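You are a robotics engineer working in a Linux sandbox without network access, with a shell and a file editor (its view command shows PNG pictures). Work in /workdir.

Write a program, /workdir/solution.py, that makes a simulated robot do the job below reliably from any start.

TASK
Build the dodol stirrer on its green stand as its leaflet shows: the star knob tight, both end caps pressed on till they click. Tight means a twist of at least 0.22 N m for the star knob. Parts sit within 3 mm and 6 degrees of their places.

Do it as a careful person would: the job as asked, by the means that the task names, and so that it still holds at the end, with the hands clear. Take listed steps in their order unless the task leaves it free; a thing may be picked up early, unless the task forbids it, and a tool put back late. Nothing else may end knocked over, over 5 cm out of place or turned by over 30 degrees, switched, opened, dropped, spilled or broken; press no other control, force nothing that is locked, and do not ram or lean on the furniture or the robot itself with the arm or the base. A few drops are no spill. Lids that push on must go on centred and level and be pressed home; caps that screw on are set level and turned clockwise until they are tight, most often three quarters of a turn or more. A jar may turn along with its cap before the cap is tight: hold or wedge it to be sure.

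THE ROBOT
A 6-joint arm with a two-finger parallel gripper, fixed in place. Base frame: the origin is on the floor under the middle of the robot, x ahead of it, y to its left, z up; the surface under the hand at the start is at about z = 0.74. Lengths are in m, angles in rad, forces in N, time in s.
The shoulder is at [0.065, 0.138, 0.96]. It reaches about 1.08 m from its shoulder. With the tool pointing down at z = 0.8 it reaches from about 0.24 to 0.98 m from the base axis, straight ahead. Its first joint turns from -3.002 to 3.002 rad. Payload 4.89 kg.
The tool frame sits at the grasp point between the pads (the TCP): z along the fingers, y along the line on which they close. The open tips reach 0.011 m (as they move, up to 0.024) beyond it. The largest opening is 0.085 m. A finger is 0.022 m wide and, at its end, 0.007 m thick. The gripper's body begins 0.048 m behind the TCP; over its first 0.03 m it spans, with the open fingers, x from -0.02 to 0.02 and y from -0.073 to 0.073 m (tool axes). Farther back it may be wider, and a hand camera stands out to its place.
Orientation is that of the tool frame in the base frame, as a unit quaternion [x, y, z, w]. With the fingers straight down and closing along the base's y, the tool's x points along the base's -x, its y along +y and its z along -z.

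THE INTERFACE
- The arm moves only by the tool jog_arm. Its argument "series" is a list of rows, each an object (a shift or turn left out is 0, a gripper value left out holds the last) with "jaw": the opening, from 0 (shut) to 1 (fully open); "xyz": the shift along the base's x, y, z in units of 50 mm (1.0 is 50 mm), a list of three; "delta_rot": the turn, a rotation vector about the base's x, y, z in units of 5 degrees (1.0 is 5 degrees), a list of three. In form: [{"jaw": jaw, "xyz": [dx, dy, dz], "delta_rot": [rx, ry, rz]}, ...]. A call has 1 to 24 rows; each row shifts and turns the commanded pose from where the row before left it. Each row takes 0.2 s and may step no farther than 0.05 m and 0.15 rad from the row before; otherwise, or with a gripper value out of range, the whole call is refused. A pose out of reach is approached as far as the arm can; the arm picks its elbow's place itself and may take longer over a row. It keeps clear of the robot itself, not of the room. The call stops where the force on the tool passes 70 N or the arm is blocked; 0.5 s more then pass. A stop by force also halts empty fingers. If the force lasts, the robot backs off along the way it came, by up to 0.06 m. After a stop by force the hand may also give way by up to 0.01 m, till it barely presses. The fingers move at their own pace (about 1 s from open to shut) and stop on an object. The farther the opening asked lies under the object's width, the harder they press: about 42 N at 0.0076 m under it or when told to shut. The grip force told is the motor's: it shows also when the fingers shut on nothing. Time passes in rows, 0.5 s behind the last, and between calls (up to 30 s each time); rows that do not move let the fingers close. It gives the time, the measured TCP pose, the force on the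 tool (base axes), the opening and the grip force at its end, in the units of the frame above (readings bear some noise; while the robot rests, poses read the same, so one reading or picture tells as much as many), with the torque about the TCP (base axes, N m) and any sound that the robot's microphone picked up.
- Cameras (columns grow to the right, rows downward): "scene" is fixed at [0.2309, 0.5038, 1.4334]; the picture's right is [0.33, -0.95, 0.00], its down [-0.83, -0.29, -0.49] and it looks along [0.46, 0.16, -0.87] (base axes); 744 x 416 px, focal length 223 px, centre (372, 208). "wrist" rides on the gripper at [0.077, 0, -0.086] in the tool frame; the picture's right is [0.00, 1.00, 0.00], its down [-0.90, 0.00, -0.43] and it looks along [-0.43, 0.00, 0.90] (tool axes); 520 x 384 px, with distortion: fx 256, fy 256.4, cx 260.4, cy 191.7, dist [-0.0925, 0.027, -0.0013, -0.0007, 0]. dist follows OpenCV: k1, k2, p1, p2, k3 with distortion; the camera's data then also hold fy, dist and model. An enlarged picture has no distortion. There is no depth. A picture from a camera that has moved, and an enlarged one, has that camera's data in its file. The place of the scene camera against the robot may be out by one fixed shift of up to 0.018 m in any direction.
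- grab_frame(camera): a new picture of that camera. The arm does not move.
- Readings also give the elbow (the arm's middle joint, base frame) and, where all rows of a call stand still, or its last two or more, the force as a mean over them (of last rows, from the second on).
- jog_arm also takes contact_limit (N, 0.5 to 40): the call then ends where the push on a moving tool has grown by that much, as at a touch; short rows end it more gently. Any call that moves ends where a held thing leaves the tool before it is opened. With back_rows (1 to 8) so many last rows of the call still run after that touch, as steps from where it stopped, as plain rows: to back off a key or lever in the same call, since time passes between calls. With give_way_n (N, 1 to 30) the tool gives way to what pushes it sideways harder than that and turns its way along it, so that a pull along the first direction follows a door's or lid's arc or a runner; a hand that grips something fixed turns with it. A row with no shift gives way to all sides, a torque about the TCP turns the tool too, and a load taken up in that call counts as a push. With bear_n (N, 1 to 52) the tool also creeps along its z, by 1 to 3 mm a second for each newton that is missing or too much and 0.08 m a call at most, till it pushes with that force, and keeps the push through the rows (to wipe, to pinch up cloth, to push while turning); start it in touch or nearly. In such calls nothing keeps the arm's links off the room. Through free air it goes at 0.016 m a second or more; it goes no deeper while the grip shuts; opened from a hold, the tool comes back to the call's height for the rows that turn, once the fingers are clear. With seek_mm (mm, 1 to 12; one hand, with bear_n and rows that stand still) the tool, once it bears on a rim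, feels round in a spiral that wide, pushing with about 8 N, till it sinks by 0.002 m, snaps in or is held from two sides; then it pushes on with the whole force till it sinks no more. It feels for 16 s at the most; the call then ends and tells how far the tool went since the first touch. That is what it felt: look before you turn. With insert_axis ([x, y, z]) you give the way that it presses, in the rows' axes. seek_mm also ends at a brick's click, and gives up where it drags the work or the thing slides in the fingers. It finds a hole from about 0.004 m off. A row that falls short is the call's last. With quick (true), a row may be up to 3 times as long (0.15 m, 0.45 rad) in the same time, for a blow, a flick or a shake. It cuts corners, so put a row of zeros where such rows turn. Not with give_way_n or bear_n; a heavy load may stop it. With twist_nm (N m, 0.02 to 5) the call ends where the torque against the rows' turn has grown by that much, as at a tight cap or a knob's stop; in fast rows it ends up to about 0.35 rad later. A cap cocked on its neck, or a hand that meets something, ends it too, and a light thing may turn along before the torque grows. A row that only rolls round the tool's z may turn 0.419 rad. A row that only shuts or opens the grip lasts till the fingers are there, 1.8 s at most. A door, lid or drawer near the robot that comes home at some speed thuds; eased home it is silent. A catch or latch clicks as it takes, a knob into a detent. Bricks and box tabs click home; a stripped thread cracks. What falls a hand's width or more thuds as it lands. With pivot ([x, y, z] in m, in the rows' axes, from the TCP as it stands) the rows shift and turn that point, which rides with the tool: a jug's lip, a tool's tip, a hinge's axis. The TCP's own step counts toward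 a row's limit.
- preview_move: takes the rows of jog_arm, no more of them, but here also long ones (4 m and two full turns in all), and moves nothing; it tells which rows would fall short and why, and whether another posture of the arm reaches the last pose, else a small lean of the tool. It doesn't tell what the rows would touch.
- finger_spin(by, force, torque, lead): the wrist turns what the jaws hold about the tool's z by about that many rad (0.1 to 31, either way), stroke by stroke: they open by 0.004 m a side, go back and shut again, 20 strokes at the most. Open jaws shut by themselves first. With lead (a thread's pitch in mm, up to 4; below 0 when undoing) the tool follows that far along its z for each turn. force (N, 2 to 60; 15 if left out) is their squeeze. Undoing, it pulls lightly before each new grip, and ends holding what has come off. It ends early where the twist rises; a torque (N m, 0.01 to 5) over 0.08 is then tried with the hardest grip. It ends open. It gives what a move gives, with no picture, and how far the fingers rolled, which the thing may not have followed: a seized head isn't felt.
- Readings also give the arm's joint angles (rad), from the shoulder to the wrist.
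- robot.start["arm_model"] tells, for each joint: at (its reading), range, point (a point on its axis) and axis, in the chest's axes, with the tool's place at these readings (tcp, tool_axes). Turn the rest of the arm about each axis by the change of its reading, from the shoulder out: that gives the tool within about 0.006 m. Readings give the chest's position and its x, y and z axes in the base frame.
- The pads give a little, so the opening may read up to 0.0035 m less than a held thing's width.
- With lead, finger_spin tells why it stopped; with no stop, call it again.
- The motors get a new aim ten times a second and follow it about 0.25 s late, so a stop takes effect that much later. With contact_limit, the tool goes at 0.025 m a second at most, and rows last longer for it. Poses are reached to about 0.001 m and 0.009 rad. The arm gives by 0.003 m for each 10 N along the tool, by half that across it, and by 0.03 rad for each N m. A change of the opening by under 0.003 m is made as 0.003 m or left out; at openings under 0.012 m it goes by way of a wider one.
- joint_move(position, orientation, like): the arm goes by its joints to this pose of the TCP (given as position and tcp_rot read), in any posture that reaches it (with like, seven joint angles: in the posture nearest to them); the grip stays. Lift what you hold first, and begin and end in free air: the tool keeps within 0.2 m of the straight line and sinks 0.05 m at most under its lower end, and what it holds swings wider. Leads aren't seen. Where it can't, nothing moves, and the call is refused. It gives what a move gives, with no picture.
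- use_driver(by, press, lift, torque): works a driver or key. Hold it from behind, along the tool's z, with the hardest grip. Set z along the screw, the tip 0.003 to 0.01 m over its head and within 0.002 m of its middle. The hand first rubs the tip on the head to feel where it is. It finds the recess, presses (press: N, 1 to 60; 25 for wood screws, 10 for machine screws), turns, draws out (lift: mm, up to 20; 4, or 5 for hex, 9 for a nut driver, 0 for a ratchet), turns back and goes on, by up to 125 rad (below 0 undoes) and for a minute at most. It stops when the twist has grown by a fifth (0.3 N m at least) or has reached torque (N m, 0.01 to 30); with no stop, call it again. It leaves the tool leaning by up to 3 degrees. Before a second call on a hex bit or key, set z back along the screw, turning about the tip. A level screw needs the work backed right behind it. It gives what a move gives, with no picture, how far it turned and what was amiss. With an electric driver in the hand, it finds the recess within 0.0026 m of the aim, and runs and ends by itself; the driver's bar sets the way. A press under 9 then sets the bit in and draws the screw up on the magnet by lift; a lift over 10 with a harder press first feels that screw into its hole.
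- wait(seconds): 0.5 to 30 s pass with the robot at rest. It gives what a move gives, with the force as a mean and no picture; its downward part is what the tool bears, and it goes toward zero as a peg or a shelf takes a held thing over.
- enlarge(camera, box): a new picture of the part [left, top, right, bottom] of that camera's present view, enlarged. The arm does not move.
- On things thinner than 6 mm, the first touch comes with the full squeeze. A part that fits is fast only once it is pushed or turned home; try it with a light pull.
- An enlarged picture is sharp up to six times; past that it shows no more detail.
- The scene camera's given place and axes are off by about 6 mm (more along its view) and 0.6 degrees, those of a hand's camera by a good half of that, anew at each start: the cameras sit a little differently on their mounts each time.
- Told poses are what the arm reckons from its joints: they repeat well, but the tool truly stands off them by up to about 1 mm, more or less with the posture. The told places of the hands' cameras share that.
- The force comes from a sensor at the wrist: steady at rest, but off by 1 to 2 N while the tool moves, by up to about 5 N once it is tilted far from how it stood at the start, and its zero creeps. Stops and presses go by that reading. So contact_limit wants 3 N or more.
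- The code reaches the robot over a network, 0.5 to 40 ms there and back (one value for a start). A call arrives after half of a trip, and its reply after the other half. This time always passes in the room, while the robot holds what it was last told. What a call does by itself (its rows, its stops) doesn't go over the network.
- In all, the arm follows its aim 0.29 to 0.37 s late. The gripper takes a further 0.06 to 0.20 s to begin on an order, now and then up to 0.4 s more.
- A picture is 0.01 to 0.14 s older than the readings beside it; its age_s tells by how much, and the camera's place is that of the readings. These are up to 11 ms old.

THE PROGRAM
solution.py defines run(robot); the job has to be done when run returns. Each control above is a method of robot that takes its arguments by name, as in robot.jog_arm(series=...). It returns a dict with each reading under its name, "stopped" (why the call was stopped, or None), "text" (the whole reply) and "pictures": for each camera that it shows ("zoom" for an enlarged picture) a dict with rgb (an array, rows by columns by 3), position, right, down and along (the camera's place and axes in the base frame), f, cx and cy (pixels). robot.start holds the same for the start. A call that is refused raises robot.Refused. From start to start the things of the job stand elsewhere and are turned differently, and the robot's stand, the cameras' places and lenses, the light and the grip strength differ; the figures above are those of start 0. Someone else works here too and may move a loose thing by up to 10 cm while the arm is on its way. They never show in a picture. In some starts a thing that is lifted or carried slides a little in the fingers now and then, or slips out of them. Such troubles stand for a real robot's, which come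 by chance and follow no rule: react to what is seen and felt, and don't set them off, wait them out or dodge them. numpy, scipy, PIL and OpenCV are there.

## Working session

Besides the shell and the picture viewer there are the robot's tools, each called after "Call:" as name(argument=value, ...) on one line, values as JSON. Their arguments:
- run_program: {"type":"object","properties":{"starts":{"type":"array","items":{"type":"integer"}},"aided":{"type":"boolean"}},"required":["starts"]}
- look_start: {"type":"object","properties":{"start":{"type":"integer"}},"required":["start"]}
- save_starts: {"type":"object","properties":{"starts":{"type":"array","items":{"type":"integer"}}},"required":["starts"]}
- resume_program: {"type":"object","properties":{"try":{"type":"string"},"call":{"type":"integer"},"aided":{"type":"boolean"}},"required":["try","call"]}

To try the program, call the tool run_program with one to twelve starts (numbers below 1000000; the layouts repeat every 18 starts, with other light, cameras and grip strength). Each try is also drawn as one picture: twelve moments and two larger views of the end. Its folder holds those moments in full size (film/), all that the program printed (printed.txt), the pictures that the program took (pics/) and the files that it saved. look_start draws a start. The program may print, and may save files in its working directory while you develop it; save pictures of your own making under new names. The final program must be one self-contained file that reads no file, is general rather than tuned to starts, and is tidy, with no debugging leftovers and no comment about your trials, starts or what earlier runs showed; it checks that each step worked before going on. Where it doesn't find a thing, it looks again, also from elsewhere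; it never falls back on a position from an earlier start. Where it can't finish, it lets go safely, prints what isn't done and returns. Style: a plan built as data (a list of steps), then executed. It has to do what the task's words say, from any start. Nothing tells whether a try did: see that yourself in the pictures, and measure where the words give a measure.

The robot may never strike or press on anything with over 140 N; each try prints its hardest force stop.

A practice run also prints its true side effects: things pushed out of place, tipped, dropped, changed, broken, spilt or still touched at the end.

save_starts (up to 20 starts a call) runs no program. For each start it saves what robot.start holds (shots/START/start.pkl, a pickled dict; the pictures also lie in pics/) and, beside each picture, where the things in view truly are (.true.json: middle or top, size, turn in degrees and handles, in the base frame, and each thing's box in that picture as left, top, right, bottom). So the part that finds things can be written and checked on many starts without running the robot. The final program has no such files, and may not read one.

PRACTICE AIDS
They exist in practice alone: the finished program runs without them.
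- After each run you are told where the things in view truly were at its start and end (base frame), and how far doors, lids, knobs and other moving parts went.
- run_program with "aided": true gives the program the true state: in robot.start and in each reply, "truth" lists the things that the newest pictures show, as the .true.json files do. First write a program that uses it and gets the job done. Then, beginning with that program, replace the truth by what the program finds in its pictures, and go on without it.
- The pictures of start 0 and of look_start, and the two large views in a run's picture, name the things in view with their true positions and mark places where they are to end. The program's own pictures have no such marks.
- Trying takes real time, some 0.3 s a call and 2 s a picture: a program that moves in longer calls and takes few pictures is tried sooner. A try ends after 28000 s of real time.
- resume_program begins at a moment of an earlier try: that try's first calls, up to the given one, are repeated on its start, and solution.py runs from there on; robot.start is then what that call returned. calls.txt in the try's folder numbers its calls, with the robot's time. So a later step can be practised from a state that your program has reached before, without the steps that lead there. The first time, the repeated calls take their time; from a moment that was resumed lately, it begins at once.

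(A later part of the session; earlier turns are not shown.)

```bash
cd /workdir/dev; cat p2_parts.py; cat build.py; cat devlog.py
```

```text
from p1_geometry import *  # DEV


# ---------------------------------------------------------------- the things of the job (sizes in mm)
# Every frame has its origin on the underside, on the axis about which the thing is fitted, and z up.

TABLE_Z = 0.74
AXLE_X, STUD_X, DOWEL_X = 61.0, 142.0, 170.0
SLOT_X = 48.0
HOLDERS = [shift(-85 * MM, y * MM, 10 * MM) for y in (140, 95, 50)]


class Kind:
    """A type of thing: its shape, the colour of its painted solids and how often it repeats about z (0: round)."""

    def __init__(self, name, colour, fold, painted, bare=(), weight_at=None):
        self.name, self.colour, self.fold = name, colour, fold
        self.shape = Shape(*painted, *bare, centred=fold != 1)
        self.spots = Shape(*painted).scatter(160)
        self.weight_at = np.array(weight_at) * MM if weight_at else self.shape.middle * EZ


def cogs(count, root, waist, tip, widths):
    flank = np.c_[[root, waist, tip], np.array(widths) / 2]
    tooth = np.r_[flank * [1, -1], flank[::-1]]
    return np.concatenate([tooth @ spin(2 * np.pi * k / count)[:2, :2].T for k in range(count)])


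def star(r):
    return (r + 1.6 * np.cos(np.pi * np.arange(36) / 3))[:, None] * circle(1, 36)


def make_stand():
    bolts = [prism(circle(7.5, 6), 10, 15, at=shift(45 + x, y), seen=False) for x, y in rectangle(262, 172)]
    return Kind('stand', 'green', 1, [
        block(290, 200, 0, 10, 2.5, at=shift(45)),
        lathe([(92.1, 10), (92.1, 21.8), (83.7, 21.8), (80.7, 18.7), (80.7, 10)], 48),
        block(56, 44, 7, 105, 2.5, at=shift(154))], [
        lathe([(4, 105), (4, 130), (3, 131.2), (0, 131.2)], at=shift(STUD_X)),
        lathe([(3.8, 105), (3.8, 116), (2.4, 118), (0, 118)], at=shift(DOWEL_X)), *bolts])


def make_board():
    holders = [tube(rectangle(45, 8), rectangle(54.6, 17.6), 8, 58, at=shift(*H[:2, 3] / MM)) for H in HOLDERS]
    peg = lathe([(4.8, 8), (4.8, 32), (3, 34), (0, 34)], 12, at=shift(40, 95))
    return Kind('parts board', 'wood', 1, [block(250, 360, 0, 8)], [*holders, peg])


def make_leaflet():
    lean = pose(rot([-29.5 * DEG, 0, 0]))
    return Kind('leaflet', 'white', 1, [block(424, 2, 0, 304, at=lean)], [block(424, 45, 0, 264, at=shift(0, 173))])


def make_pan():
    bends = [(-28, 99, 63), (-23.5, 131, 62), (23.5, 131, 62), (28, 99, 63)]
    handles = [rod(np.multiply(a, side), np.multiply(b, side), 3.5)
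               for side in ([1, 1, 1], [1, -1, 1]) for a, b in zip(bends, bends[1:])]
    bowl = lathe([(0, 0), (78, 0), (79.8, 2), (79.8, 7), (104.1, 72), (101.1, 72), (76.1, 5), (0, 5)], 48, crease=50 * DEG)
    return Kind('pan', 'grey', 2, [bowl], [lathe([(5, 5), (5, 32), (2.8, 34.2), (0, 34.2)]), *handles])


def shaft_top():
    return [loft([(rectangle(8.4, 8.4), 115), (rectangle(8.4, 8.4), 135.2), (rectangle(6.5, 6.5), 137)]),
            lathe([(2.9, 137), (2.9, 145), (1.9, 146), (0, 146)], 16)]


def make_shaft():
    solids = [lathe([(5.3, 30), (5.3, 2), (7.3, 0), (11, 0), (11, 50), (6, 50), (6, 86), (15, 86), (15, 89.8),
                     (6, 89.8), (6, 115), (0, 115)], 16), *shaft_top()]
    for k in range(3):
        spoke, rim = spin(k * 120 * DEG), rectangle(54.3, 18.3)
        solids += [Solid([(rectangle(44, 7.5), 44), (rim, 44), (rim, 50), (rectangle(46.2, 10), 50),
                          (rectangle(44, 7.5), 44)], at=spoke @ shift(SLOT_X)),
                   block(12, 12, 44, 50, at=spoke @ shift(15))]
    return Kind('paddle shaft', 'mirror', 3, solids, weight_at=(0, 0, 55))


def make_paddle():
    blade = loft([(rectangle(38, 2), 0), (rectangle(42, 6), 5), (rectangle(42, 6), 48)], crease=15 * DEG)
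    return Kind('paddle', 'brown', 2, [blade, block(50, 16, 48, 64, 1.5)], weight_at=(0, 0, 41))


def make_arm():
    return Kind('gear arm', 'green', 1, [
        block(206, 44, 0, 13.4, at=shift(79)), lathe([(9.8, 13.4), (9.8, 24.8), (0, 24.8)], at=shift(AXLE_X))], [
        mouth(circle(11), 13.4), mouth(circle(4.15), 13.4, at=shift(STUD_X)), mouth(circle(4.15), 13.4, at=shift(DOWEL_X)),
        lathe([(4, 24.8), (4, 82), (2.9, 83), (2.9, 91), (1.9, 92), (0, 92)], 16, at=shift(AXLE_X))], weight_at=(78, 0, 9))


def make_knob():
    head = loft([(star(18.3), 14.5), (star(18.3), 24.2), (star(17.5), 26.2), (star(15.5), 27)], crease=50 * DEG)
    return Kind('star knob', 'black', 6, [lathe([(4.4, 12), (4.4, 0), (10, 0), (10, 14.5)]), head], weight_at=(0, 0, 17))


def make_bush():
    profile = [(6.3, 1.3), (7.5, 0), (9, 0), (10.5, 1.5), (10.5, 13), (16, 13), (16, 23), (6.3, 23), (6.3, 1.3)]
    return Kind('brass bush', 'yellow', 0, [lathe(profile)], weight_at=(0, 0, 14.5))


def make_large_gear():
    return Kind('large gear', 'white', 4, [
        prism(cogs(28, 38.2, 42, 44.6, (4.8, 3.8, 1.5)), 0, 8.2), lathe([(38.4, 8.2), (38.4, 10), (0, 10)], 48),
        tube(rectangle(8.8, 8.8), rectangle(26.9, 26.9), 10, 22)], weight_at=(0, 0, 6))


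def make_small_gear():
    return Kind('small gear', 'red', 4, [
        prism(cogs(12, 14.2, 18, 20.7, (3.85, 3.8, 1.45)), 1.5, 10), lathe([(5.5, 1.5), (5.5, 0), (14.2, 0), (14.2, 1.5)]),
        lathe([(12, 10), (12, 44), (0, 44)]), block(14.1, 14.1, 44, 58)], [mouth(circle(4.5), 58)], weight_at=(0, 0, 21))


def make_crank():
    grip = lathe([(7.4, 7.5), (9.2, 19), (10.4, 35.5), (9.1, 46.3), (6.8, 48), (0, 48)], 16, at=shift(54.2), crease=80 * DEG)
    return Kind('crank', 'brown', 1, [grip], [
        tube(rectangle(14.5, 14.5), rectangle(26.9, 26.9), 0, 13.6), block(52, 17.8, 0, 7.5, 1.5, at=shift(38))], weight_at=(27, 0, 9))


def make_cap(colour):
    profile = [(0, 10), (3, 10), (3, 1.2), (4.2, 0), (8.9, 0), (9, 13), (8.6, 14.5), (7.5, 15.6), (6, 16), (0, 16)]
    return Kind(colour + ' end cap', colour, 0, [lathe(profile, crease=35 * DEG)])


STAND, BOARD, LEAFLET, PAN, SHAFT, PADDLE = make_stand(), make_board(), make_leaflet(), make_pan(), make_shaft(), make_paddle()
ARM, KNOB, BUSH, LARGE, SMALL, CRANK = make_arm(), make_knob(), make_bush(), make_large_gear(), make_small_gear(), make_crank()
YELLOW, BLUE = make_cap('yellow'), make_cap('blue')
SQUARE = Kind('square of the shaft', 'mirror', 4, shaft_top())
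CAP_HOLE = Kind('hole of a cap', 'mirror', 0, [Solid([(circle(3), 3), (circle(3), 1.2), (circle(4.2), 0), (circle(4.3), 0)])])


# ---------------------------------------------------------------- the hand and the arm

FULL_OPENING = 85 * MM
CAMERA = pose(np.array([[0, 1, 0], [-0.9027, 0, -0.4303], [-0.4303, 0, 0.9027]]).T, (0.077, 0, -0.086))


def tip_reach(opening):
    """How far the fingertips stand beyond the TCP: they swing on links."""
    return np.sqrt((57.1 * MM) ** 2 - (opening / 2 - 5.1 * MM) ** 2) - 32 * MM


class Hand:
    """The gripper at one opening as boxes (pose, half sizes) in the tool frame."""
    _made = {}

    @classmethod
    def at(cls, opening):
        key = round(opening / MM)
        if key not in cls._made:
            cls._made[key] = cls(key)
        return cls._made[key]

    def __init__(self, opening):
        h, tip = opening / 2, tip_reach(opening * MM) / MM
        elbow = np.interp(opening, [0, 45, 85], [53, 59, 61]), np.interp(opening, [0, 45, 85], [-62, -75, -86])
        knuckle, heel = (h + 7.6, tip - 45.5), (h + 25.5, tip - 50.5)
        pad = self._box((-11, 11), (h, h + 7), (tip - 37.5, tip))
        finger = [self._box((-8, 8), (h + 6, h + 13.5), (tip - 41, tip - 6)), self._link(knuckle, heel, 6.5, 15),
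                  self._link(heel, elbow, 7, 15), self._link((12.7, -77.5), knuckle, 6, 19.5), self._link((30, -84), elbow, 7, 7)]
        body = [self._box((-18, 18), (-23, 23), (-70, -48)), self._box((-18, 18), (-41, 41), (-101, -66)),
                self._box((-56, -30), (-28, 28), (-120, -82)), self._box((36, 72), (-7, 7), (-126, -102)),
                (pose(CAMERA[:3, :3], (81, 0, -99)), np.full(3, 13.5))]
        body += [(spin(k * 45 * DEG, (0, 0, -160)), np.array([39, 17, 60])) for k in range(4)]
        mirror = spin(np.pi)
        self.pads = self._scaled([pad, (mirror @ pad[0], pad[1])])
        self.fingers = self._scaled(finger + [(mirror @ T, half) for T, half in finger])
        self.body = self._scaled(body)
        self.boxes = self.pads + self.fingers + self.body
        self.tip = tip * MM
        self._into = np.concatenate([inv(T)[:3] for T, _ in self.boxes], dtype=np.float32)
        self._halves = np.concatenate([half for _, half in self.boxes], dtype=np.float32)[:, None]
        self.tip_points = self._skin(self.pads + [self.fingers[0], self.fingers[5]], 3.7 * MM, tip * MM - 24 * MM)
        self.back_points = np.r_[self._skin(self.pads + self.fingers, 9 * MM, -1, tip * MM - 22 * MM), self._skin(self.body, 14 * MM, -1)]
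        self.extremes = np.r_[self._skin(self.pads, 20 * MM, tip * MM - MM), self._skin(self.fingers[2::5] + self.body[2:5], 1, -1)]
        self.faces = np.concatenate([apply(T, block(*2 * (half[:2] / MM + 0.7), -half[2] / MM - 0.7, half[2] / MM + 0.7).faces)
                                     for T, half in self.pads + self.fingers + self.body[:2]])

    @staticmethod
    def _box(*spans):
        return pose(None, np.mean(spans, 1)), np.ptp(spans, axis=1) / 2

    @staticmethod
    def _link(a, b, radius, half_width):
        way = np.subtract(b, a)
        turn = rot([np.arctan2(way[1], way[0]), 0, 0])
        return pose(turn, (0, *np.add(a, b) / 2)), np.array([half_width, np.hypot(*way) / 2 + 0.8 * radius, radius])

    @staticmethod
    def _scaled(boxes):
        return [(pose(T[:3, :3], T[:3, 3] * MM), half * MM) for T, half in boxes]

    @staticmethod
    def _skin(boxes, spacing, z_from, z_to=1.0):
        points = []
        for T, half in boxes:
            grid = np.stack(np.meshgrid(*(np.linspace(-s, s, int(2 * s / spacing) + 2) for s in half)), -1).reshape(-1, 3)
            points.append(apply(T, grid[(np.abs(grid) > half - 1e-9).any(1)]))
        points = np.concatenate(points)
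        return points[(points[:, 2] >= z_from) & (points[:, 2] <= z_to)]

    def touches(self, points, margin):
        """Whether one of the points, given in the tool frame, lies within a margin of the hand."""
        near = points[points[:, 2] < self.tip + margin].T.astype(np.float32)
        inside = np.abs(self._into[:, :3] @ near + self._into[:, 3:]) < self._halves + np.float32(margin)
        return (inside[0::3] & inside[1::3] & inside[2::3]).any()


class Arm:
    """Kinematics of the arm in its elbow-up posture; the lengths come from the robot's own model."""

    def __init__(self, start):
        model = start['arm_model']
        points, axes = np.array(model['point']), np.array(model['axis'])
        self.limits = np.delete(np.array(model['range']), 2, 0)
        self.base = points[0] + start['chest position']
        flat = lambda v: np.linalg.norm(v - (v @ axes[1]) * axes[1])
        self.upper, self.fore = flat(points[3] - points[1]), flat(points[4] - points[3])
        self.side = (points[5] - points[0]) @ axes[1]
        self.wrist = -(points[6] - points[5]) @ axes[5]
        self.tool = (np.array(model['tcp']) - points[5]) @ axes[6]

    def joints(self, T, margin=0.06):
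        """Joint angles for a tool pose, or None if it is out of easy reach."""
        axis = T[:3, 2]
        centre = T[:3, 3] - self.tool * axis - self.base
        radius = np.hypot(centre[0], centre[1])
        if radius < 0.22:
            return None
        q1 = np.arctan2(centre[1], centre[0]) - np.arcsin(self.side / radius)
        out, side = bearing(q1), bearing(q1 + np.pi / 2)
        if abs(axis @ side) > 0.94:
            return None
        link = unit(np.cross(axis, side))
        end = centre - self.wrist * link
        x, z = end @ out, end[2]
        cosine = (x * x + z * z - self.upper ** 2 - self.fore ** 2) / (2 * self.upper * self.fore)
        if not -0.85 < cosine < np.cos(0.1 + 2 * margin):
            return None
        q3 = np.arccos(cosine)
        q2 = np.arctan2(x, z) - np.arctan2(self.fore * np.sin(q3), self.upper + self.fore * cosine)
        q4 = q2 + q3 - np.arctan2(-link[2], link @ out)
        q = np.array([q1, q2, q3, q4, np.arccos(axis @ side), np.arctan2(np.cross(T[:3, 0], link) @ axis, -link @ T[:3, 0])])
        within = (q > self.limits[:, 0] + margin).all() and (q < self.limits[:, 1] - margin).all()
        return q if within and q4 > -0.5 else None

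    def chain(self, q):
        out, side = bearing(q[0]), bearing(q[0] + np.pi / 2)
        lean = lambda a: np.sin(a) * out + np.cos(a) * EZ
        elbow = self.base + self.upper * lean(q[1])
        end = elbow + self.fore * lean(q[1] + q[2])
        link = lean(q[1] + q[2] - q[3] + np.pi / 2)
        axis = np.cos(q[4]) * side - np.sin(q[4]) * np.cross(link, side)
        return side, elbow, end, link, axis

    def tool_pose(self, q):
        side, _, end, link, axis = self.chain(q)
        x = -np.cos(q[5]) * link - np.sin(q[5]) * np.cross(axis, link)
        return pose(np.array([x, np.cross(axis, x), axis]).T, end + self.side * side + self.wrist * link + self.tool * axis)

    def balls(self, q):
        """Centres and radii of balls that wrap the links."""
        side, elbow, end, link, axis = self.chain(q)
        corner = end + self.side * side
        centre = corner + self.wrist * link
        runs = [(self.base + 0.138 * side, elbow + 0.138 * side, 0.056, 6), (elbow + 0.14 * side, elbow + 0.01 * side, 0.062, 3),
                (elbow + 0.007 * side, end + 0.007 * side, 0.043, 9), (end - 0.018 * side, corner, 0.043, 4),
                (corner - 0.015 * link, centre + 0.01 * link, 0.043, 4), (centre - 0.025 * axis, centre + 0.09 * axis, 0.043, 4)]
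        return (np.concatenate([np.linspace(a, b, n) for a, b, _, n in runs]),
                np.concatenate([np.full(n, r) for _, _, r, n in runs]))

    def faces(self, q, opening):
        """Faces that stand for the arm and the hand where they hide things from a camera."""
        ball = lathe([(0, -1), (0.85, -0.7), (1.15, 0), (0.85, 0.7), (0, 1)], 6).faces / MM
        hand = [apply(self.tool_pose(q) @ T, block(*2 * half[:2] / MM, -half[2] / MM, half[2] / MM).faces) for T, half in Hand.at(opening).boxes]
        return np.concatenate(hand + [centre + radius * ball for centre, radius in zip(*self.balls(q))])
"""python build.py [final] : joins the parts into solution.py"""
import sys
final='final' in sys.argv
out=''
for f in 'p1_geometry p2_parts p3_fit p4_search p5_room p5b_find p6_motion p7_grips p8_survey p9_work'.split():
    lines=[l for l in open(f'/workdir/dev/{f}.py').read().split('\n') if not l.endswith('# DEV') and not (final and l.endswith('# LOG'))]
    out+=('\n\n\n' if out else '')+'\n'.join(lines).strip('\n')
if not final: out+='\n\n\n'+open('/workdir/dev/devlog.py').read()
open(sys.argv[-1] if sys.argv[-1].endswith('.py') and len(sys.argv)>1 else '/workdir/solution.py','w').write(out.rstrip('\n')+'\n')
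# development logging, pasted into the development build only
import json as _json, os as _os, pickle as _pickle, time as _time
_S = {'n': 0, 'w': None, 't0': _time.time(), 'trouble': 0}


def _fmt(x):
    if isinstance(x, Thing):
        x = x.T, getattr(x, 'level', None)
        return _fmt(x[0]) + (' level' if x[1] else '')
    if isinstance(x, np.ndarray) and x.shape == (4, 4):
        room = _S['w'].room
        L = inv(room.frame) @ x
        return '<%.1f %.1f %.1f h%.1f t%.1f>' % (*L[:3, 3] / MM, heading(L) / DEG, tilt(L) / DEG)
    if isinstance(x, (np.ndarray, list, tuple)):
        return '[' + ' '.join(_fmt(v) for v in x) + ']'
    if isinstance(x, (float, np.floating)):
        return '%.2g' % x if 0.01 <= abs(x) < 1 else '%.1f' % x
    return str(x)


def _draw(view, show):
    im = cv2.resize(view.rgb[:, :, ::-1], None, fx=2, fy=2, interpolation=cv2.INTER_CUBIC) if view.width < 800 else view.rgb[:, :, ::-1].copy()
    s = im.shape[1] / view.width
    for k, (kind, T) in enumerate(show):
        for u in view.project(apply(T, outline(kind.shape, T, view, count=300)[1])):
            cv2.circle(im, tuple(((u + 0.5) * s - 0.5).round().astype(int).tolist()), 1, (0, 255, 255) if k % 2 == 0 else (255, 0, 255), -1)
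    return im


def _pack(view):
    return dict(jpg=cv2.imencode('.jpg', view.rgb, [1, 97, cv2.IMWRITE_JPEG_SAMPLING_FACTOR, cv2.IMWRITE_JPEG_SAMPLING_FACTOR_444])[1], told=view.told, f=view.f, centre=view.centre,
                hidden=view.hidden.astype(np.float32), cam=[k for k, c in _S['w'].driver.cameras.items() if c is view.source][0], tool=getattr(view, 'tool', None))


def _state():
    w = _S['w']
    return dict(things=[(t.kind.name, t.T, t.fitted, t.level, t is w.held) for t in w.room.things], side=w.room.side, back=w.room.back, grip=w.grip, reply={k: v for k, v in w.driver.reply.items() if k not in ('pictures', 'truth')}, truth=_S.get('truth'),
                cams={k: (c.mount, c.table) for k, c in w.driver.cameras.items()})


def motion(frame, A, B):
    D = inv(frame) @ B @ inv(A) @ frame
    return '(%.1f %.1f %.1f | %.1f %.1f %.1f)' % (*D[:3, 3] / MM, *rotvec(D) / DEG)


_NAMES = {'pan': 'stirrer pan', 'paddle': 'stirrer paddle'}


def _truth(kind, T):
    entries = [t for t in _S.get('truth') or [] if t['name'] == _NAMES.get(kind.name, kind.name) and 'centre' in t]
    if not entries:
        return ''
    c = apply(T, (kind.shape.corners.min(0) + kind.shape.corners.max(0)) / 2)
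    t = min(entries, key=lambda t: np.linalg.norm(c - t['centre']))
    e = _S['w'].room.frame[:3, :3].T @ (c - t['centre']) / MM
    yaw = wrap(np.arctan2(T[1, 0], T[0, 0]) - t['yaw'] * DEG, 2 * np.pi / (1 if kind is SHAFT else kind.fold or 1e9)) / DEG
    return ' ERR %.0f %.0f %.0f y%.0f t%.0f' % (*e, yaw, tilt(T) / DEG - t['tilt'])


class _Spy:
    def __init__(self, robot):
        self._robot, self.start, self.Refused = robot, robot.start, robot.Refused

    def __getattr__(self, name):
        def call(**kw):
            reply = getattr(self._robot, name)(**kw)
            if reply.get('truth'):
                _S['truth'] = reply['truth']
            extra = {k: v for k, v in reply.items() if k not in _USUAL}
            if name != 'enlarge' and extra:
                _S['extra'] = extra
                if any('sound' in k or 'hear' in k or 'mic' in k for k in extra):
                    with open('log.txt', 'a') as f:
                        f.write('%4d SOUND %s\n' % (reply['time_s'], reply.get('heard')))
            with open('replies.txt', 'a') as f:
                if name != 'enlarge':
                    f.write('%s %s\n   %s\n' % (name, {k: (len(v) if k == 'series' else v) for k, v in kw.items()}, reply['text'].replace('\n', ' | ')))
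            return reply
        return call


_USUAL = {'position', 'tcp_rot', 'wrist_force', 'mean force', 'torque', 'grip_width', 'grip_force', 'joint angles', 'stopped', 'text', 'time_s', 'pictures', 'truth', 'elbow', 'chest position', 'chest axes'}


def note(*args, view=None, show=(), truth=None, reading=False):
    w = _S['w']
    tag = ''
    if reading:
        r = w.driver.reply
        args += ('F', list(np.round(r['wrist_force'], 1)), 'M', r['torque'], 'w', r['grip_width'] / MM)
    if truth is not None:
        args += (_truth(*((truth.kind, truth.T) if isinstance(truth, Thing) else truth)),)
    if view is not None:
        _S['n'] += 1
        tag = ' #%d' % _S['n']
        im = _draw(view, show)
        cv2.putText(im, '%d %s %s' % (_S['n'], args[0], args[1]), (8, 30), 0, 1, (0, 0, 255), 2)
        cv2.imwrite('dbg/%03d.jpg' % _S['n'], im)
        _pickle.dump(dict(_state(), view=_pack(view), show=[(k.name, T) for k, T in show], args=_fmt(list(args))), open('dbg/%03d.pkl' % _S['n'], 'wb'))
    if args[0] == 'TROUBLE':
        _S['trouble'] += 1
        _pickle.dump(_state(), open('dbg/trouble%d.pkl' % _S['trouble'], 'wb'))
    with open('log.txt', 'a') as f:
        f.write('%4d %s%s\n' % (w.driver.reply['time_s'], ' '.join(_fmt(a) for a in args).replace('\n', ' | '), tag))


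def snapshot(lookout, views):
    _S['n'] += 1
    _pickle.dump(dict(_state(), views=[_pack(v) for v in views]), open('dbg/stock%03d.pkl' % _S['n'], 'wb'))
    m = lookout.driver.cameras['wrist'].mount
    note('stock', _S['n'], 'missing', [k.name for k, _ in lookout.missing()], 'mount', rotvec(m) / DEG, m[:3, 3] / MM, 'walls', lookout.room.side * 1000, lookout.room.back * 1000)


def begin(worker):
    _os.makedirs('dbg', exist_ok=True)
    _S['w'] = worker
    worker.driver.robot = _Spy(worker.driver.robot)
    _pickle.dump({k: v for k, v in worker.driver.robot.start.items()}, open('dbg/start.pkl', 'wb'))


def finish(worker):
    note('END')
    _pickle.dump(_state(), open('dbg/end.pkl', 'wb'))
    import resource
    print('sim %d s, real %d s, cpu %d s, %d MB, troubles %d' % (worker.driver.reply['time_s'], _time.time() - _S['t0'], _time.process_time(), resource.getrusage(0).ru_maxrss // 1024, _S['trouble']))
```

```bash
cd /workdir/dev; cat p6_motion.py p7_grips.py
```

```text
from p5b_find import *  # DEV


# ---------------------------------------------------------------- moving and looking

class Trouble(Exception):
    """Something didn't go as planned."""


class Slipped(Trouble):
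    """The held thing has left the fingers."""


class Driver:
    """The robot's controls in terms of poses."""
    STEP, TURN = 0.045, 0.13
    GIVE = np.array([0.15, 0.15, 0.3]) * MM     # for each newton along the tool's axes

    def __init__(self, robot):
        self.robot = robot
        self.arm = Arm(robot.start)
        self.reply = robot.start
        self.sounds = []
        self.cameras = {'wrist': Camera(), 'scene': Camera(0.3)}
        self.lenses = robot.start['pictures']
        self.scene = View(self.lenses['scene'], self.cameras['scene'])
        self.camera_in_hand = inv(self.tool) @ View(self.lenses['wrist'], None).told

    @property
    def tool(self):
        return pose(Rotation.from_quat(self.reply['tcp_rot']).as_matrix(), self.reply['position'])

    @property
    def joints(self):
        return np.delete(self.reply['joint angles'], 2)

    @property
    def width(self):
        return self.reply['grip_width']

    @property
    def force(self):
        return np.array(self.reply.get('mean force', self.reply['wrist_force']))

    def call(self, control, **arguments):
        """Uses a control that moves the robot; gives the reason if it was stopped."""
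        try:
            self.reply = getattr(self.robot, control)(**arguments)
        except self.robot.Refused as refusal:
            raise Trouble(f'the robot refused a move ({refusal})')
        self.sounds += re.findall(r'\w+', str(self.reply.get('heard', '')))
        if 'left the tool' in (self.reply['stopped'] or ''):
            raise Slipped('a part slipped in the fingers')
        return self.reply['stopped']

    def follow(self, poses, opening=None, **options):
        """Goes through the poses, a row for each; gives the reason if it was stopped."""
        poses = [self.tool, *poses]
        rows = [{'xyz': ((B[:3, 3] - A[:3, 3]) / 0.05).tolist(), 'delta_rot': (rotvec(B @ inv(A)) / (5 * DEG)).tolist()}
                for A, B in zip(poses, poses[1:])]
        if opening is not None:
            rows[0]['jaw'] = float(np.clip(opening / FULL_OPENING, 0, 1))
        for k in range(0, len(rows), 24):
            stopped = self.call('jog_arm', series=rows[k:k + 24], **options)
            if stopped:
                return stopped
        return None

    def line(self, A, B, step=STEP):
        count = int(max(np.linalg.norm(B[:3, 3] - A[:3, 3]) / step, angle_between(A, B) / self.TURN * self.STEP / step)) + 1
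        return [between(A, B, k / count) for k in range(1, count + 1)]

    def straight(self, T, step=STEP, **options):
        return self.follow(self.line(self.tool, T, step), **options)

    def set_jaws(self, opening):
        self.follow([self.tool], opening)

    def feel(self, by=np.zeros(3)):
        """Shifts the hand's aim a little and gives the force at rest there."""
        self.follow([moved(self.tool, by)] * 4)
        return self.force

    def bear(self, poses, push):
        """Goes through the poses while pushing straight down."""
        return self.follow(poses, bear_n=push, insert_axis=[0, 0, -1])

    def relax(self, free):
        """Yields to the force on the tool till it reads as it did in free air."""
        push = self.force - free
        for _ in range(3):
            if np.linalg.norm(push) < 2:
                break
            axes = self.tool[:3, :3]
            push = self.feel(0.85 * axes @ (self.GIVE * (push @ axes))) - free

    def sweep(self, corners):
        """Joint angles along a path through the corners, no more than a row apart."""
        path = []
        for a, b in zip(corners, corners[1:]):
            fine = [self.arm.tool_pose(q) for q in np.linspace(a, b, 5)]
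            rows = max(max(np.linalg.norm(B[:3, 3] - A[:3, 3]) / self.STEP, angle_between(A, B) / self.TURN)
                       for A, B in zip(fine, fine[1:]))
            path += list(np.linspace(a, b, int(4 * rows) + 2)[1:]) if rows > 1e-3 else []
        return path

    def route(self, goal, gap):
        """A path of joint angles that keeps the best margin; `gap` tells the margin at a set of angles.

        It may begin and end with a rise, and in between it may draw the arm in and swing it aside.
        """
        start = self.joints
        raised = lambda q: [q] + [high for high in (self.arm.joints(moved(self.arm.tool_pose(q), rise * EZ), 0.0) for rise in (0.08, 0.17))
                                  if high is not None]
        drawn_in = lambda q, s: q + s * np.r_[0, np.array([-0.2, 1.75, 1.55, np.pi / 2]) - q[1:5], 0]
        ways = []
        for A, B in itertools.product(raised(start), raised(goal)):
            ways += [[start, A, drawn_in(A, a), drawn_in(B, b), B, goal] for a, b in itertools.product((0, 0.3, 1), repeat=2)]
            ways += [[start, A, *(drawn_in(q, 1) + turn * np.eye(6)[0] for q in (A, B)), B, goal] for turn in (0.3, 0.6)]
        ways.sort(key=lambda way: np.abs(np.diff(way, axis=0) * [1, 1, 1, 0.4, 0.4, 0.3]).max(1).sum())
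        gap_at = functools.cache(lambda q: gap(np.array(q)))

        @functools.cache
        def least(a, b, ends):
            """The smallest margin on a leg; near the given ends, which may be tight themselves, less counts as enough."""
            path = self.sweep([np.array(a), np.array(b)])
            checks = path + [(p + q) / 2 for p, q in zip([np.array(a)] + path, path)]
            margin = 12
            for q in checks[::-1]:
                there = gap_at(tuple(q))
                if there < min(gap_at(end) + slope * np.abs(q - end).max() for end, slope in ends) - 1:
                    margin = min(margin, there)
                if margin < 3:
                    break
            return margin

        for wanted in (11, 3):
            for way in ways:
                q = [tuple(corner) for corner in way]
                ends = [((q[0], 0),), *[((q[1], 100), (q[4], 100))] * 3, ((q[5], 0),)]
                if all(least(a, b, near) >= wanted for a, b, near in zip(q, q[1:], ends)):
                    return self.sweep(way)
        return None

    def travel(self, T, space, load=None, opening=None):
        """Goes to a pose in free air, if there is a way; `load` holds the points of a held thing in the tool frame."""
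        def gap(q):
            tool = self.arm.tool_pose(q)
            gaps = [space.arm_gap(q), *(space.hand_gap(tool, o, 10) for o in openings)]
            return min(gaps if load is None else gaps + [space.gap(apply(tool, load), 10)])

        openings = {self.width} if opening is None else {self.width, opening}
        goal = self.arm.joints(T, 0.0)
        path = None if goal is None else self.route(goal, gap)
        if path is None:
            return False
        poses = [self.arm.tool_pose(q) for q in path[:-1]] + [T]
        poses = [B for A, C in zip([self.tool] + poses, poses) for B in self.line(A, C, 1.08 * self.STEP)]
        stopped = self.follow(poses, opening)
        if stopped:
            raise Trouble(stopped)
        return True

    def eye(self, camera, tool=None):
        if camera == 'scene':
            return self.scene
        lens = self.lenses[camera]
        told = (self.tool if tool is None else tool) @ self.camera_in_hand
        return Eye(told, lens['f'], *lens['rgb'].shape[1::-1], (lens['cx'], lens['cy']), self.cameras[camera])

    def enlarge(self, camera, box):
        picture = self.robot.enlarge(camera=camera, box=[int(round(edge)) for edge in box])['pictures']['zoom']
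        return self._view(camera, picture)

    def _view(self, camera, picture):
        view = View(picture, self.cameras[camera])
        if camera == 'wrist':
            view.tool = view.told @ inv(self.camera_in_hand)
            self.reply = dict(self.reply, position=view.tool[:3, 3], tcp_rot=Rotation.from_matrix(view.tool[:3, :3]).as_quat())
            view.hidden = apply(inv(self.camera_in_hand @ view.source.mount), Hand.at(max(self.width, 0)).faces)
        else:
            view.hidden = apply(inv(view.camera), self.arm.faces(self.joints, max(self.width, 0)))
        return view

    def close_up(self, camera, points):
        """An enlarged picture that takes in the points, as far as the camera sees them."""
        eye = self.eye(camera)
        size = np.array([eye.width, eye.height])
        pixels = np.clip(eye.project(points), 0, size)
        low, high = pixels.min(0), pixels.max(0)
        span = size * np.clip(((high - low) / size).max(), 1 / 6, 1)
        corner = np.clip((low + high - span) / 2, 0, size - span)
        return self.enlarge(camera, np.r_[corner, corner + span])

    def panorama(self, camera, box, zoom):
        """One sharp picture of a large part of a camera's view, joined from enlarged ones."""
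        eye = self.eye(camera)
        size = np.array([eye.width, eye.height])
        low, high, span = np.maximum(box[:2], 0), np.minimum(box[2:], size), size / zoom
        high = np.maximum(high, np.minimum(low + span, size))
        low = np.minimum(low, high - span)
        counts = np.ceil((high - low - 5) / (span - 5) - 0.01).astype(int)
        corners = itertools.product(*(np.linspace(low[k], high[k] - span[k], counts[k]) for k in (0, 1)))
        tiles = [self.enlarge(camera, np.r_[corner, corner + span]) for corner in corners]
        return self._view(camera, joined(tiles))


def joined(tiles):
    """One picture from overlapping ones of the same camera, evened out in brightness."""
    f = np.mean([tile.f for tile in tiles])
    size = np.array([tiles[0].width, tiles[0].height])
    first = np.min([-tile.centre * f / tile.f for tile in tiles], 0)
    extent = tuple((np.max([(size - tile.centre) * f / tile.f for tile in tiles], 0) - first).astype(int))
    feather = cv2.distanceTransform(np.pad(np.ones(size[::-1] - 2, np.uint8), 1), cv2.DIST_L1, 3)
    total, weight = np.zeros((*extent[::-1], 3), np.float32), np.zeros(extent[::-1], np.float32)
    for tile in tiles:
        warp = np.c_[f / tile.f * np.eye(2), -first - tile.centre * f / tile.f]
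        share, rgb = cv2.warpAffine(feather, warp, extent), cv2.warpAffine(tile.rgb, warp, extent).astype(np.float32)
        both = (share > 1) & (weight > 1)
        if both.sum() > 200:
            rgb *= np.median(total[both] / weight[both, None] / (rgb[both] + 0.5), axis=0)
        total += share[..., None] * rgb
        weight += share
    columns = np.flatnonzero((weight > 0).mean(0) > 0.85)[2:-2]
    rows = np.flatnonzero((weight[:, columns] > 0).mean(1) > 0.98)
    rgb = (total / np.maximum(weight, 1e-6)[..., None])[rows[0]:rows[-1], columns[0]:columns[-1]]
    right, down, along, position = tiles[0].told[:3].T
    return {'rgb': np.clip(rgb, 0, 255).astype(np.uint8), 'f': f, 'cx': 0.5 - first[0] - columns[0], 'cy': 0.5 - first[1] - rows[0],
            'right': right, 'down': down, 'along': along, 'position': position}


def tool_facing(azimuth, pitch):
    """The tool's axes when its camera side faces away from an azimuth and its fingers are raised towards it."""
    y = bearing(azimuth + np.pi / 2)
    z = np.sin(pitch) * bearing(azimuth) - np.cos(pitch) * EZ
    return np.array([np.cross(y, z), y, z]).T


def viewpoint(target, distance, azimuth, pitch, above_axis=14 * DEG):
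    """The tool pose from which the hand's camera has a target in the part of its picture that the fingers leave free."""
    R = tool_facing(azimuth, pitch)
    ray = R @ CAMERA[:3, :3] @ [0, -np.sin(above_axis), np.cos(above_axis)]
    return pose(R, target - distance * ray - R @ CAMERA[:3, 3])
from p6_motion import *  # DEV


# ---------------------------------------------------------------- choosing grips

def across(middle, width, face, headings, depths, cost=0.0, asides=(0,)):
    """Pinches whose closing line is level when the thing stands upright.

    `face` is the height and breadth of what the pads touch (no breadth: a round side). The fingertips pass its middle by
    one of the depths, the pads being set aside by one of the asides. Sizes are in mm, headings in degrees.
    """
    return [(np.array(middle), bearing(h * DEG), -EZ, width, face, depths, asides, cost) for h in headings]


def endways(middle, width, face, depths, cost, asides=(0,)):
    """A pinch whose closing line is the thing's axis."""
    return [(np.array(middle), EZ, EX, width, face, depths, asides, cost)]


JAW_CLEARANCE = 8 * MM
ASIDES = (0, -3.5, 3.5, -7, 7)
CAP_PINCHES = across((0, 0, 7.5), 18, (12, 0), [0], (1, 3, 5.5), 0, ASIDES) + endways((0, 0, 8), 16, (14, 14), (3, 7), 2)
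PINCHES = {
    PAN: across((0, 0, 20), 10, (22, 0), range(0, 180, 15), (7, 12)),
    SHAFT: across((0, 0, 101), 12, (24, 0), range(0, 360, 15), (5, 10))
    + across((0, 0, 67), 12, (30, 0), range(0, 360, 15), (5, 10), 0.3),
    PADDLE: across((0, 0, 56), 16, (14, 20), [90], (3, 6)) + across((0, 0, 56), 50, (14, 14), [0], (1, 3.5, 6, 9), 0.6, ASIDES)
    + across((0, 0, 36), 42, (20, 4), [0], (1, 2.5, 4, 6), 1.5, ASIDES) + endways((0, 5.5, 56), 16, (16, 4), (1.7,), 2)
    + [pinch for x in (-21, 21) for pinch in endways((x, 5.5, 56), 16, (7, 5), (0.9, 1.4), 2.5, (-5, 0, 5))],
    ARM: [pinch for x, cost in ((87, 0), (98, 0.3), (110, 1), (33, 2))
          for pinch in across((x, 0, 6.5), 44, (12, 20), [90], (0, 2.5, 5), cost)]
    + across((AXLE_X, 0, 64), 8, (24, 0), range(0, 180, 30), (13,), 3) + endways((100, 0, 6.5), 13, (20, 20), (12,), 3),
    KNOB: across((0, 0, 20), 39, (10, 12), [0, 30], (1, 4, 7), 0, ASIDES) + endways((0, 0, 13.5), 27, (16, 16), (4, 8), 2),
    BUSH: across((0, 0, 18), 31.6, (9, 0), [0], (1.5, 4, 7), 0, ASIDES) + endways((0, 0, 11.5), 23, (16, 16), (4, 8), 2),
    LARGE: across((0, 0, 16), 26.9, (11, 20), [0], (0, 2.5, 4.6)) + endways((30, 0, 5), 10, (14, 14), (7,), 3),
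    SMALL: across((0, 0, 51), 14.1, (13, 13), [0], (2.5, 5.4)) + across((0, 0, 33), 24, (20, 0), range(0, 90, 15), (4, 10), 0.2),
    CRANK: across((0, 0, 7), 26.9, (12, 20), [90], (0, 3, 5.5)) + across((28, 0, 4), 17.8, (6, 20), [90], (0.5, 2.7, 6), 1.5)
    + across((54.2, 0, 36), 20.6, (16, 0), range(0, 180, 30), (9,), 3),
    YELLOW: CAP_PINCHES, BLUE: CAP_PINCHES,
}


class Grip:
    """A way to hold a kind: the tool's pose in the thing's frame, the width between the pads and what speaks against it."""

    def __init__(self, kind, T, width, cost):
        self.kind, self.T, self.width, self.cost = kind, T, width, cost
        self.slant = np.arccos(np.clip(-T[2, 2], -1, 1))

    def clear(self, opening, back=np.zeros(3)):
        """Whether the hand, drawn back by a shift in the thing's frame, keeps off the thing."""
        points = apply(inv(moved(self.T, back)), self.kind.shape.cloud(max(1.5 * MM, self.kind.shape.radius / 30)))
        return not Hand.at(opening).touches(points, 0.7 * MM)

    def fits(self):
        return self.clear(self.width + 3 * MM) and self.clear(self.width + 9 * MM)


@functools.cache
def grips(kind):
    """All the grips of a kind. The less of their face the pads cover, the more a grip costs."""
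    found = []
    grid = np.stack(np.meshgrid(*[np.linspace(-0.5, 0.5, 9)] * 2), -1).reshape(-1, 2)
    for middle, axis, down, width, face, depths, asides, cost in PINCHES[kind]:
        touched = (grid * face) @ [down, np.cross(axis, down)]
        angles = np.arange(-24, 24) * 7.5 * DEG if kind.fold or down[2] else [0]
        signs = (1,) if kind.fold % 2 == 0 and down[2] and kind is not SHAFT else (1, -1)
        for angle, sign, depth, aside in itertools.product(angles, signs, depths, asides):
            y, z = sign * axis, rot(angle * axis) @ down
            x = np.cross(y, z)
            inside = np.minimum(depth - touched @ z, 11 - np.abs(touched @ x - aside))
            share = np.clip(inside / 2.5, 0, 1).mean()
            if share > 0.25:
                T = pose(np.array([x, y, z]).T, (middle + aside * x + depth * z) * MM - tip_reach(width * MM) * z)
                found.append(Grip(kind, T, width * MM, cost + 4 * (1 - share) ** 2 + 0.06 * abs(aside)))
    return found


@functools.cache
def grip_table(kind):
    return [np.array([getattr(grip, name) for grip in grips(kind)]) for name in ('T', 'width', 'slant', 'cost')]


def twins(kind, T):
    """The poses that put a thing in the same place. The shaft's square tells its three arms apart."""
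    if kind.fold == 0 and tilt(T) > 2 * DEG:
        T = T @ spin(np.arctan2(T[2, 1], T[2, 0]))
    count = 1 if kind is SHAFT else kind.fold or 24
    return [T @ spin(2 * np.pi * k / count) for k in range(count)]


def way_out(tool):
    """The steepest direction in which the pads slide off what they hold."""
    return unit(EZ - tool[2, 1] * tool[:3, 1])


def awkwardness(rise):
    """What speaks against a hand whose axes rise by so much: leaning fingers, and one finger lower than the other."""
    lean, slope = np.arccos(np.clip(-rise[..., 2], -1, 1)), np.abs(rise[..., 1])
    return np.where((lean < 70 * DEG) & (slope < 0.65), 0.5 * (lean / (45 * DEG)) ** 2 + 2 * slope ** 2, np.inf)


def jaw_room(space, tool, width):
    """How wide to open round a thing at a tool pose, narrowly where room is short: (cost, opening)."""
    best = np.inf, width + JAW_CLEARANCE
    shut = space.hand_gap(tool, width)
    poses = [tool] if abs(tool[2, 1]) < 0.05 else [tool, moved(tool, 25 * MM * way_out(tool))]
    for clearance, cost in ((JAW_CLEARANCE, 0), (JAW_CLEARANCE / 2, 1.5)):
        if shut >= 1 and cost + 2.5 / shut < best[0]:
            gap = min(shut, *(space.hand_gap(T, width + clearance) for T in poses))
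            best = min(best, (cost + 2.5 / gap if gap >= 1 else np.inf, width + clearance))
    return best


def strain(space, tool, width):
    """What speaks against closing or opening the hand at a pose; infinite where it can't be done."""
    cost = awkwardness(tool[2, :3])
    if cost < np.inf:
        cost = cost + jaw_room(space, tool, width)[0]
    if cost == np.inf:
        return np.inf
    low, high = space.arm.joints(tool), space.arm.joints(moved(tool, 0.09 * EZ))
    room = 0 if low is None or high is None else min(space.arm_gap(low), space.arm_gap(high))
    if room < 2:
        return np.inf
    return cost + 4 / room - 0.5 + 0.004 * low[5] ** 4 + 0.1 / high[2] ** 2


class Place:
    """A pose in which a thing may be taken or left, with what each grip costs there.

    The thing may be let go above it by `drop`; `slant_cost` speaks against grips that are not along its axis.
    `entry` is the depth of the opening that it has to go down there.
    """

    def __init__(self, kind, T, space, cost=0.0, drop=0.0, slant_cost=0.0, entry=0.0):
        self.kind, self.T, self.space, self.step = kind, T, space, None
        self.cost, self.drop, self.slant_cost, self.entry = cost, drop, slant_cost, entry
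        self.twins = np.array(twins(kind, moved(T, drop * EZ)))
        self.known = {}

    def bounds(self):
        """The least that each grip can cost with each twin, judged by the hand's lean and its outermost points alone."""
        poses, widths, slants, _ = grip_table(self.kind)
        rise = np.einsum('tj,gjk->gtk', self.twins[:, 2, :3], poses[:, :3, :3])
        bounds = awkwardness(rise) + self.slant_cost * (slants[:, None] / (45 * DEG)) ** 2
        for width in np.unique(widths):
            g, t = np.nonzero(np.isfinite(bounds) & (widths == width)[:, None])
            tools = self.twins[t] @ poses[g]
            points = Hand.at(width).extremes @ tools[:, :3, :3].transpose(0, 2, 1) + tools[:, None, :3, 3]
            sunk = (points[..., 2] < self.space.ground(points) + 0.5 * MM).any(1)
            bounds[g[sunk], t[sunk]] = np.inf
        return bounds

    def hold(self, number):
        """The cost of a grip here, and the twin of the thing's pose that it goes with."""
        if number not in self.known:
            self.known[number] = self.best_twin(grips(self.kind)[number], self.twins[np.isfinite(self.bounds[number])])
        return self.known[number]

    def best_twin(self, grip, poses):
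        for cost, k in sorted((strain(self.space, T @ grip.T, grip.width), k) for k, T in enumerate(poses)):
            back = poses[k][:3, :3].T @ way_out(poses[k] @ grip.T)
            if cost < np.inf and all(grip.clear(grip.width + JAW_CLEARANCE, way * MM * back) for way in (10, 30)):
                return cost + self.slant_cost * (grip.slant / (45 * DEG)) ** 2, poses[k]
        return np.inf, None


def hop(start, end, limit=np.inf):
    """The cheapest grip that serves at two places: (cost, number of the grip)."""
    best = limit, None
    if limit > end.cost:
        own, last = grip_table(start.kind)[3] + end.cost, end.bounds.min(1)
        least = own + start.bounds.min(1) + last
        for number in np.argsort(least):
            if least[number] + 0.3 >= best[0]:
                break
            if grips(start.kind)[number].fits and own[number] + start.hold(number)[0] + last[number] < best[0]:
                best = min(best, (own[number] + start.hold(number)[0] + end.hold(number)[0], number), key=lambda option: option[0])
    return (np.inf, None) if best[1] is None else best


def ease(thing, space):
    """The cost of the best grip on a thing where it lies."""
    place = Place(thing.kind, thing.T, space)
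    return hop(place, place)[0]


def free_spots(space, room, radius, count):
    """Places on the bare table with the most room round them and within easy reach."""
    points = table_grid(room.frame, (-0.45, room.side - 0.02), (room.front, 0.1))
    bare = np.pad(space.ground(points) < TABLE_Z + 0.5 * MM, 1)
    around = 3 * MM * cv2.distanceTransform(bare.astype(np.uint8), cv2.DIST_L2, 5)[1:-1, 1:-1]
    reach = np.linalg.norm((points - space.arm.base)[..., :2], axis=-1)
    merit = np.minimum(around - radius, 0.09) - 0.3 * np.maximum(np.abs(reach - 0.58) - 0.08, 0)
    merit -= 0.04 * np.linalg.norm(points - room.frame[:3, 3], axis=-1)
    merit[around < radius + 15 * MM] = -np.inf
    spots = []
    while len(spots) < count and merit.max() > -np.inf:
        spots.append(points.reshape(-1, 3)[merit.argmax()])
        merit[np.linalg.norm(points - spots[-1], axis=-1) < 0.15] = -np.inf
    return spots


def resting_places(kind, space, spots, lying):
    """Places where a thing may wait on the table, upright or lying."""
    places = []
    drops = (0, 3, 6) if kind in (YELLOW, BLUE, KNOB) and not lying else (0,)
    on_side = [R for R in rests(kind) if abs(R[2, 2]) < 0.7]
    R = max(on_side, key=lambda R: ((kind.shape.corners - kind.weight_at) @ R[2]).min()) if lying else np.eye(3)
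    count = 8 if lying else 1 if kind.fold in (0, 6) else 4
    period = 2 * np.pi / (1 if lying or kind is SHAFT else kind.fold or 1)
    for (rank, spot), k, drop in itertools.product(enumerate(spots), range(count), drops):
        turn = spin(k * period / count)[:3, :3] @ R
        T = pose(turn, spot - turn @ kind.shape.middle)
        T[2, 3] += TABLE_Z - apply(T, kind.shape.corners)[:, 2].min()
        places.append(Place(kind, T, space, 0.2 * rank + 0.15 * drop, drop * MM))
    return places


def way_to(start, goals, stages, toll):
    """The first hop on the cheapest way to one of the goals: (cost, number of the grip, place).

    `stages` makes the lists of places to change grip at, the better sort first; each change costs the toll.
    """
    def cheapest(place, ends, limit=np.inf):
        best = np.inf, None, None
        for end, further in ends:
            cost, number = hop(place, end, min(limit, best[0]) - further)
            best = min(best, (cost + further, number, end), key=lambda option: option[0])
        return best

    ends = [(goal, 0.0) for goal in goals]
    best = cheapest(start, ends)
    for rank, stage in enumerate(stages):
        if best[0] > (rank + 1) * (toll + 1):
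            onward = [(place, toll + cheapest(place, ends, best[0] - toll)[0]) for place in stage()]
            onward = sorted((end for end in onward if end[1] < np.inf), key=lambda end: end[1])
            best = min(best, cheapest(start, onward, best[0]), key=lambda option: option[0])
            ends = ends + onward[:6]
    return best
```

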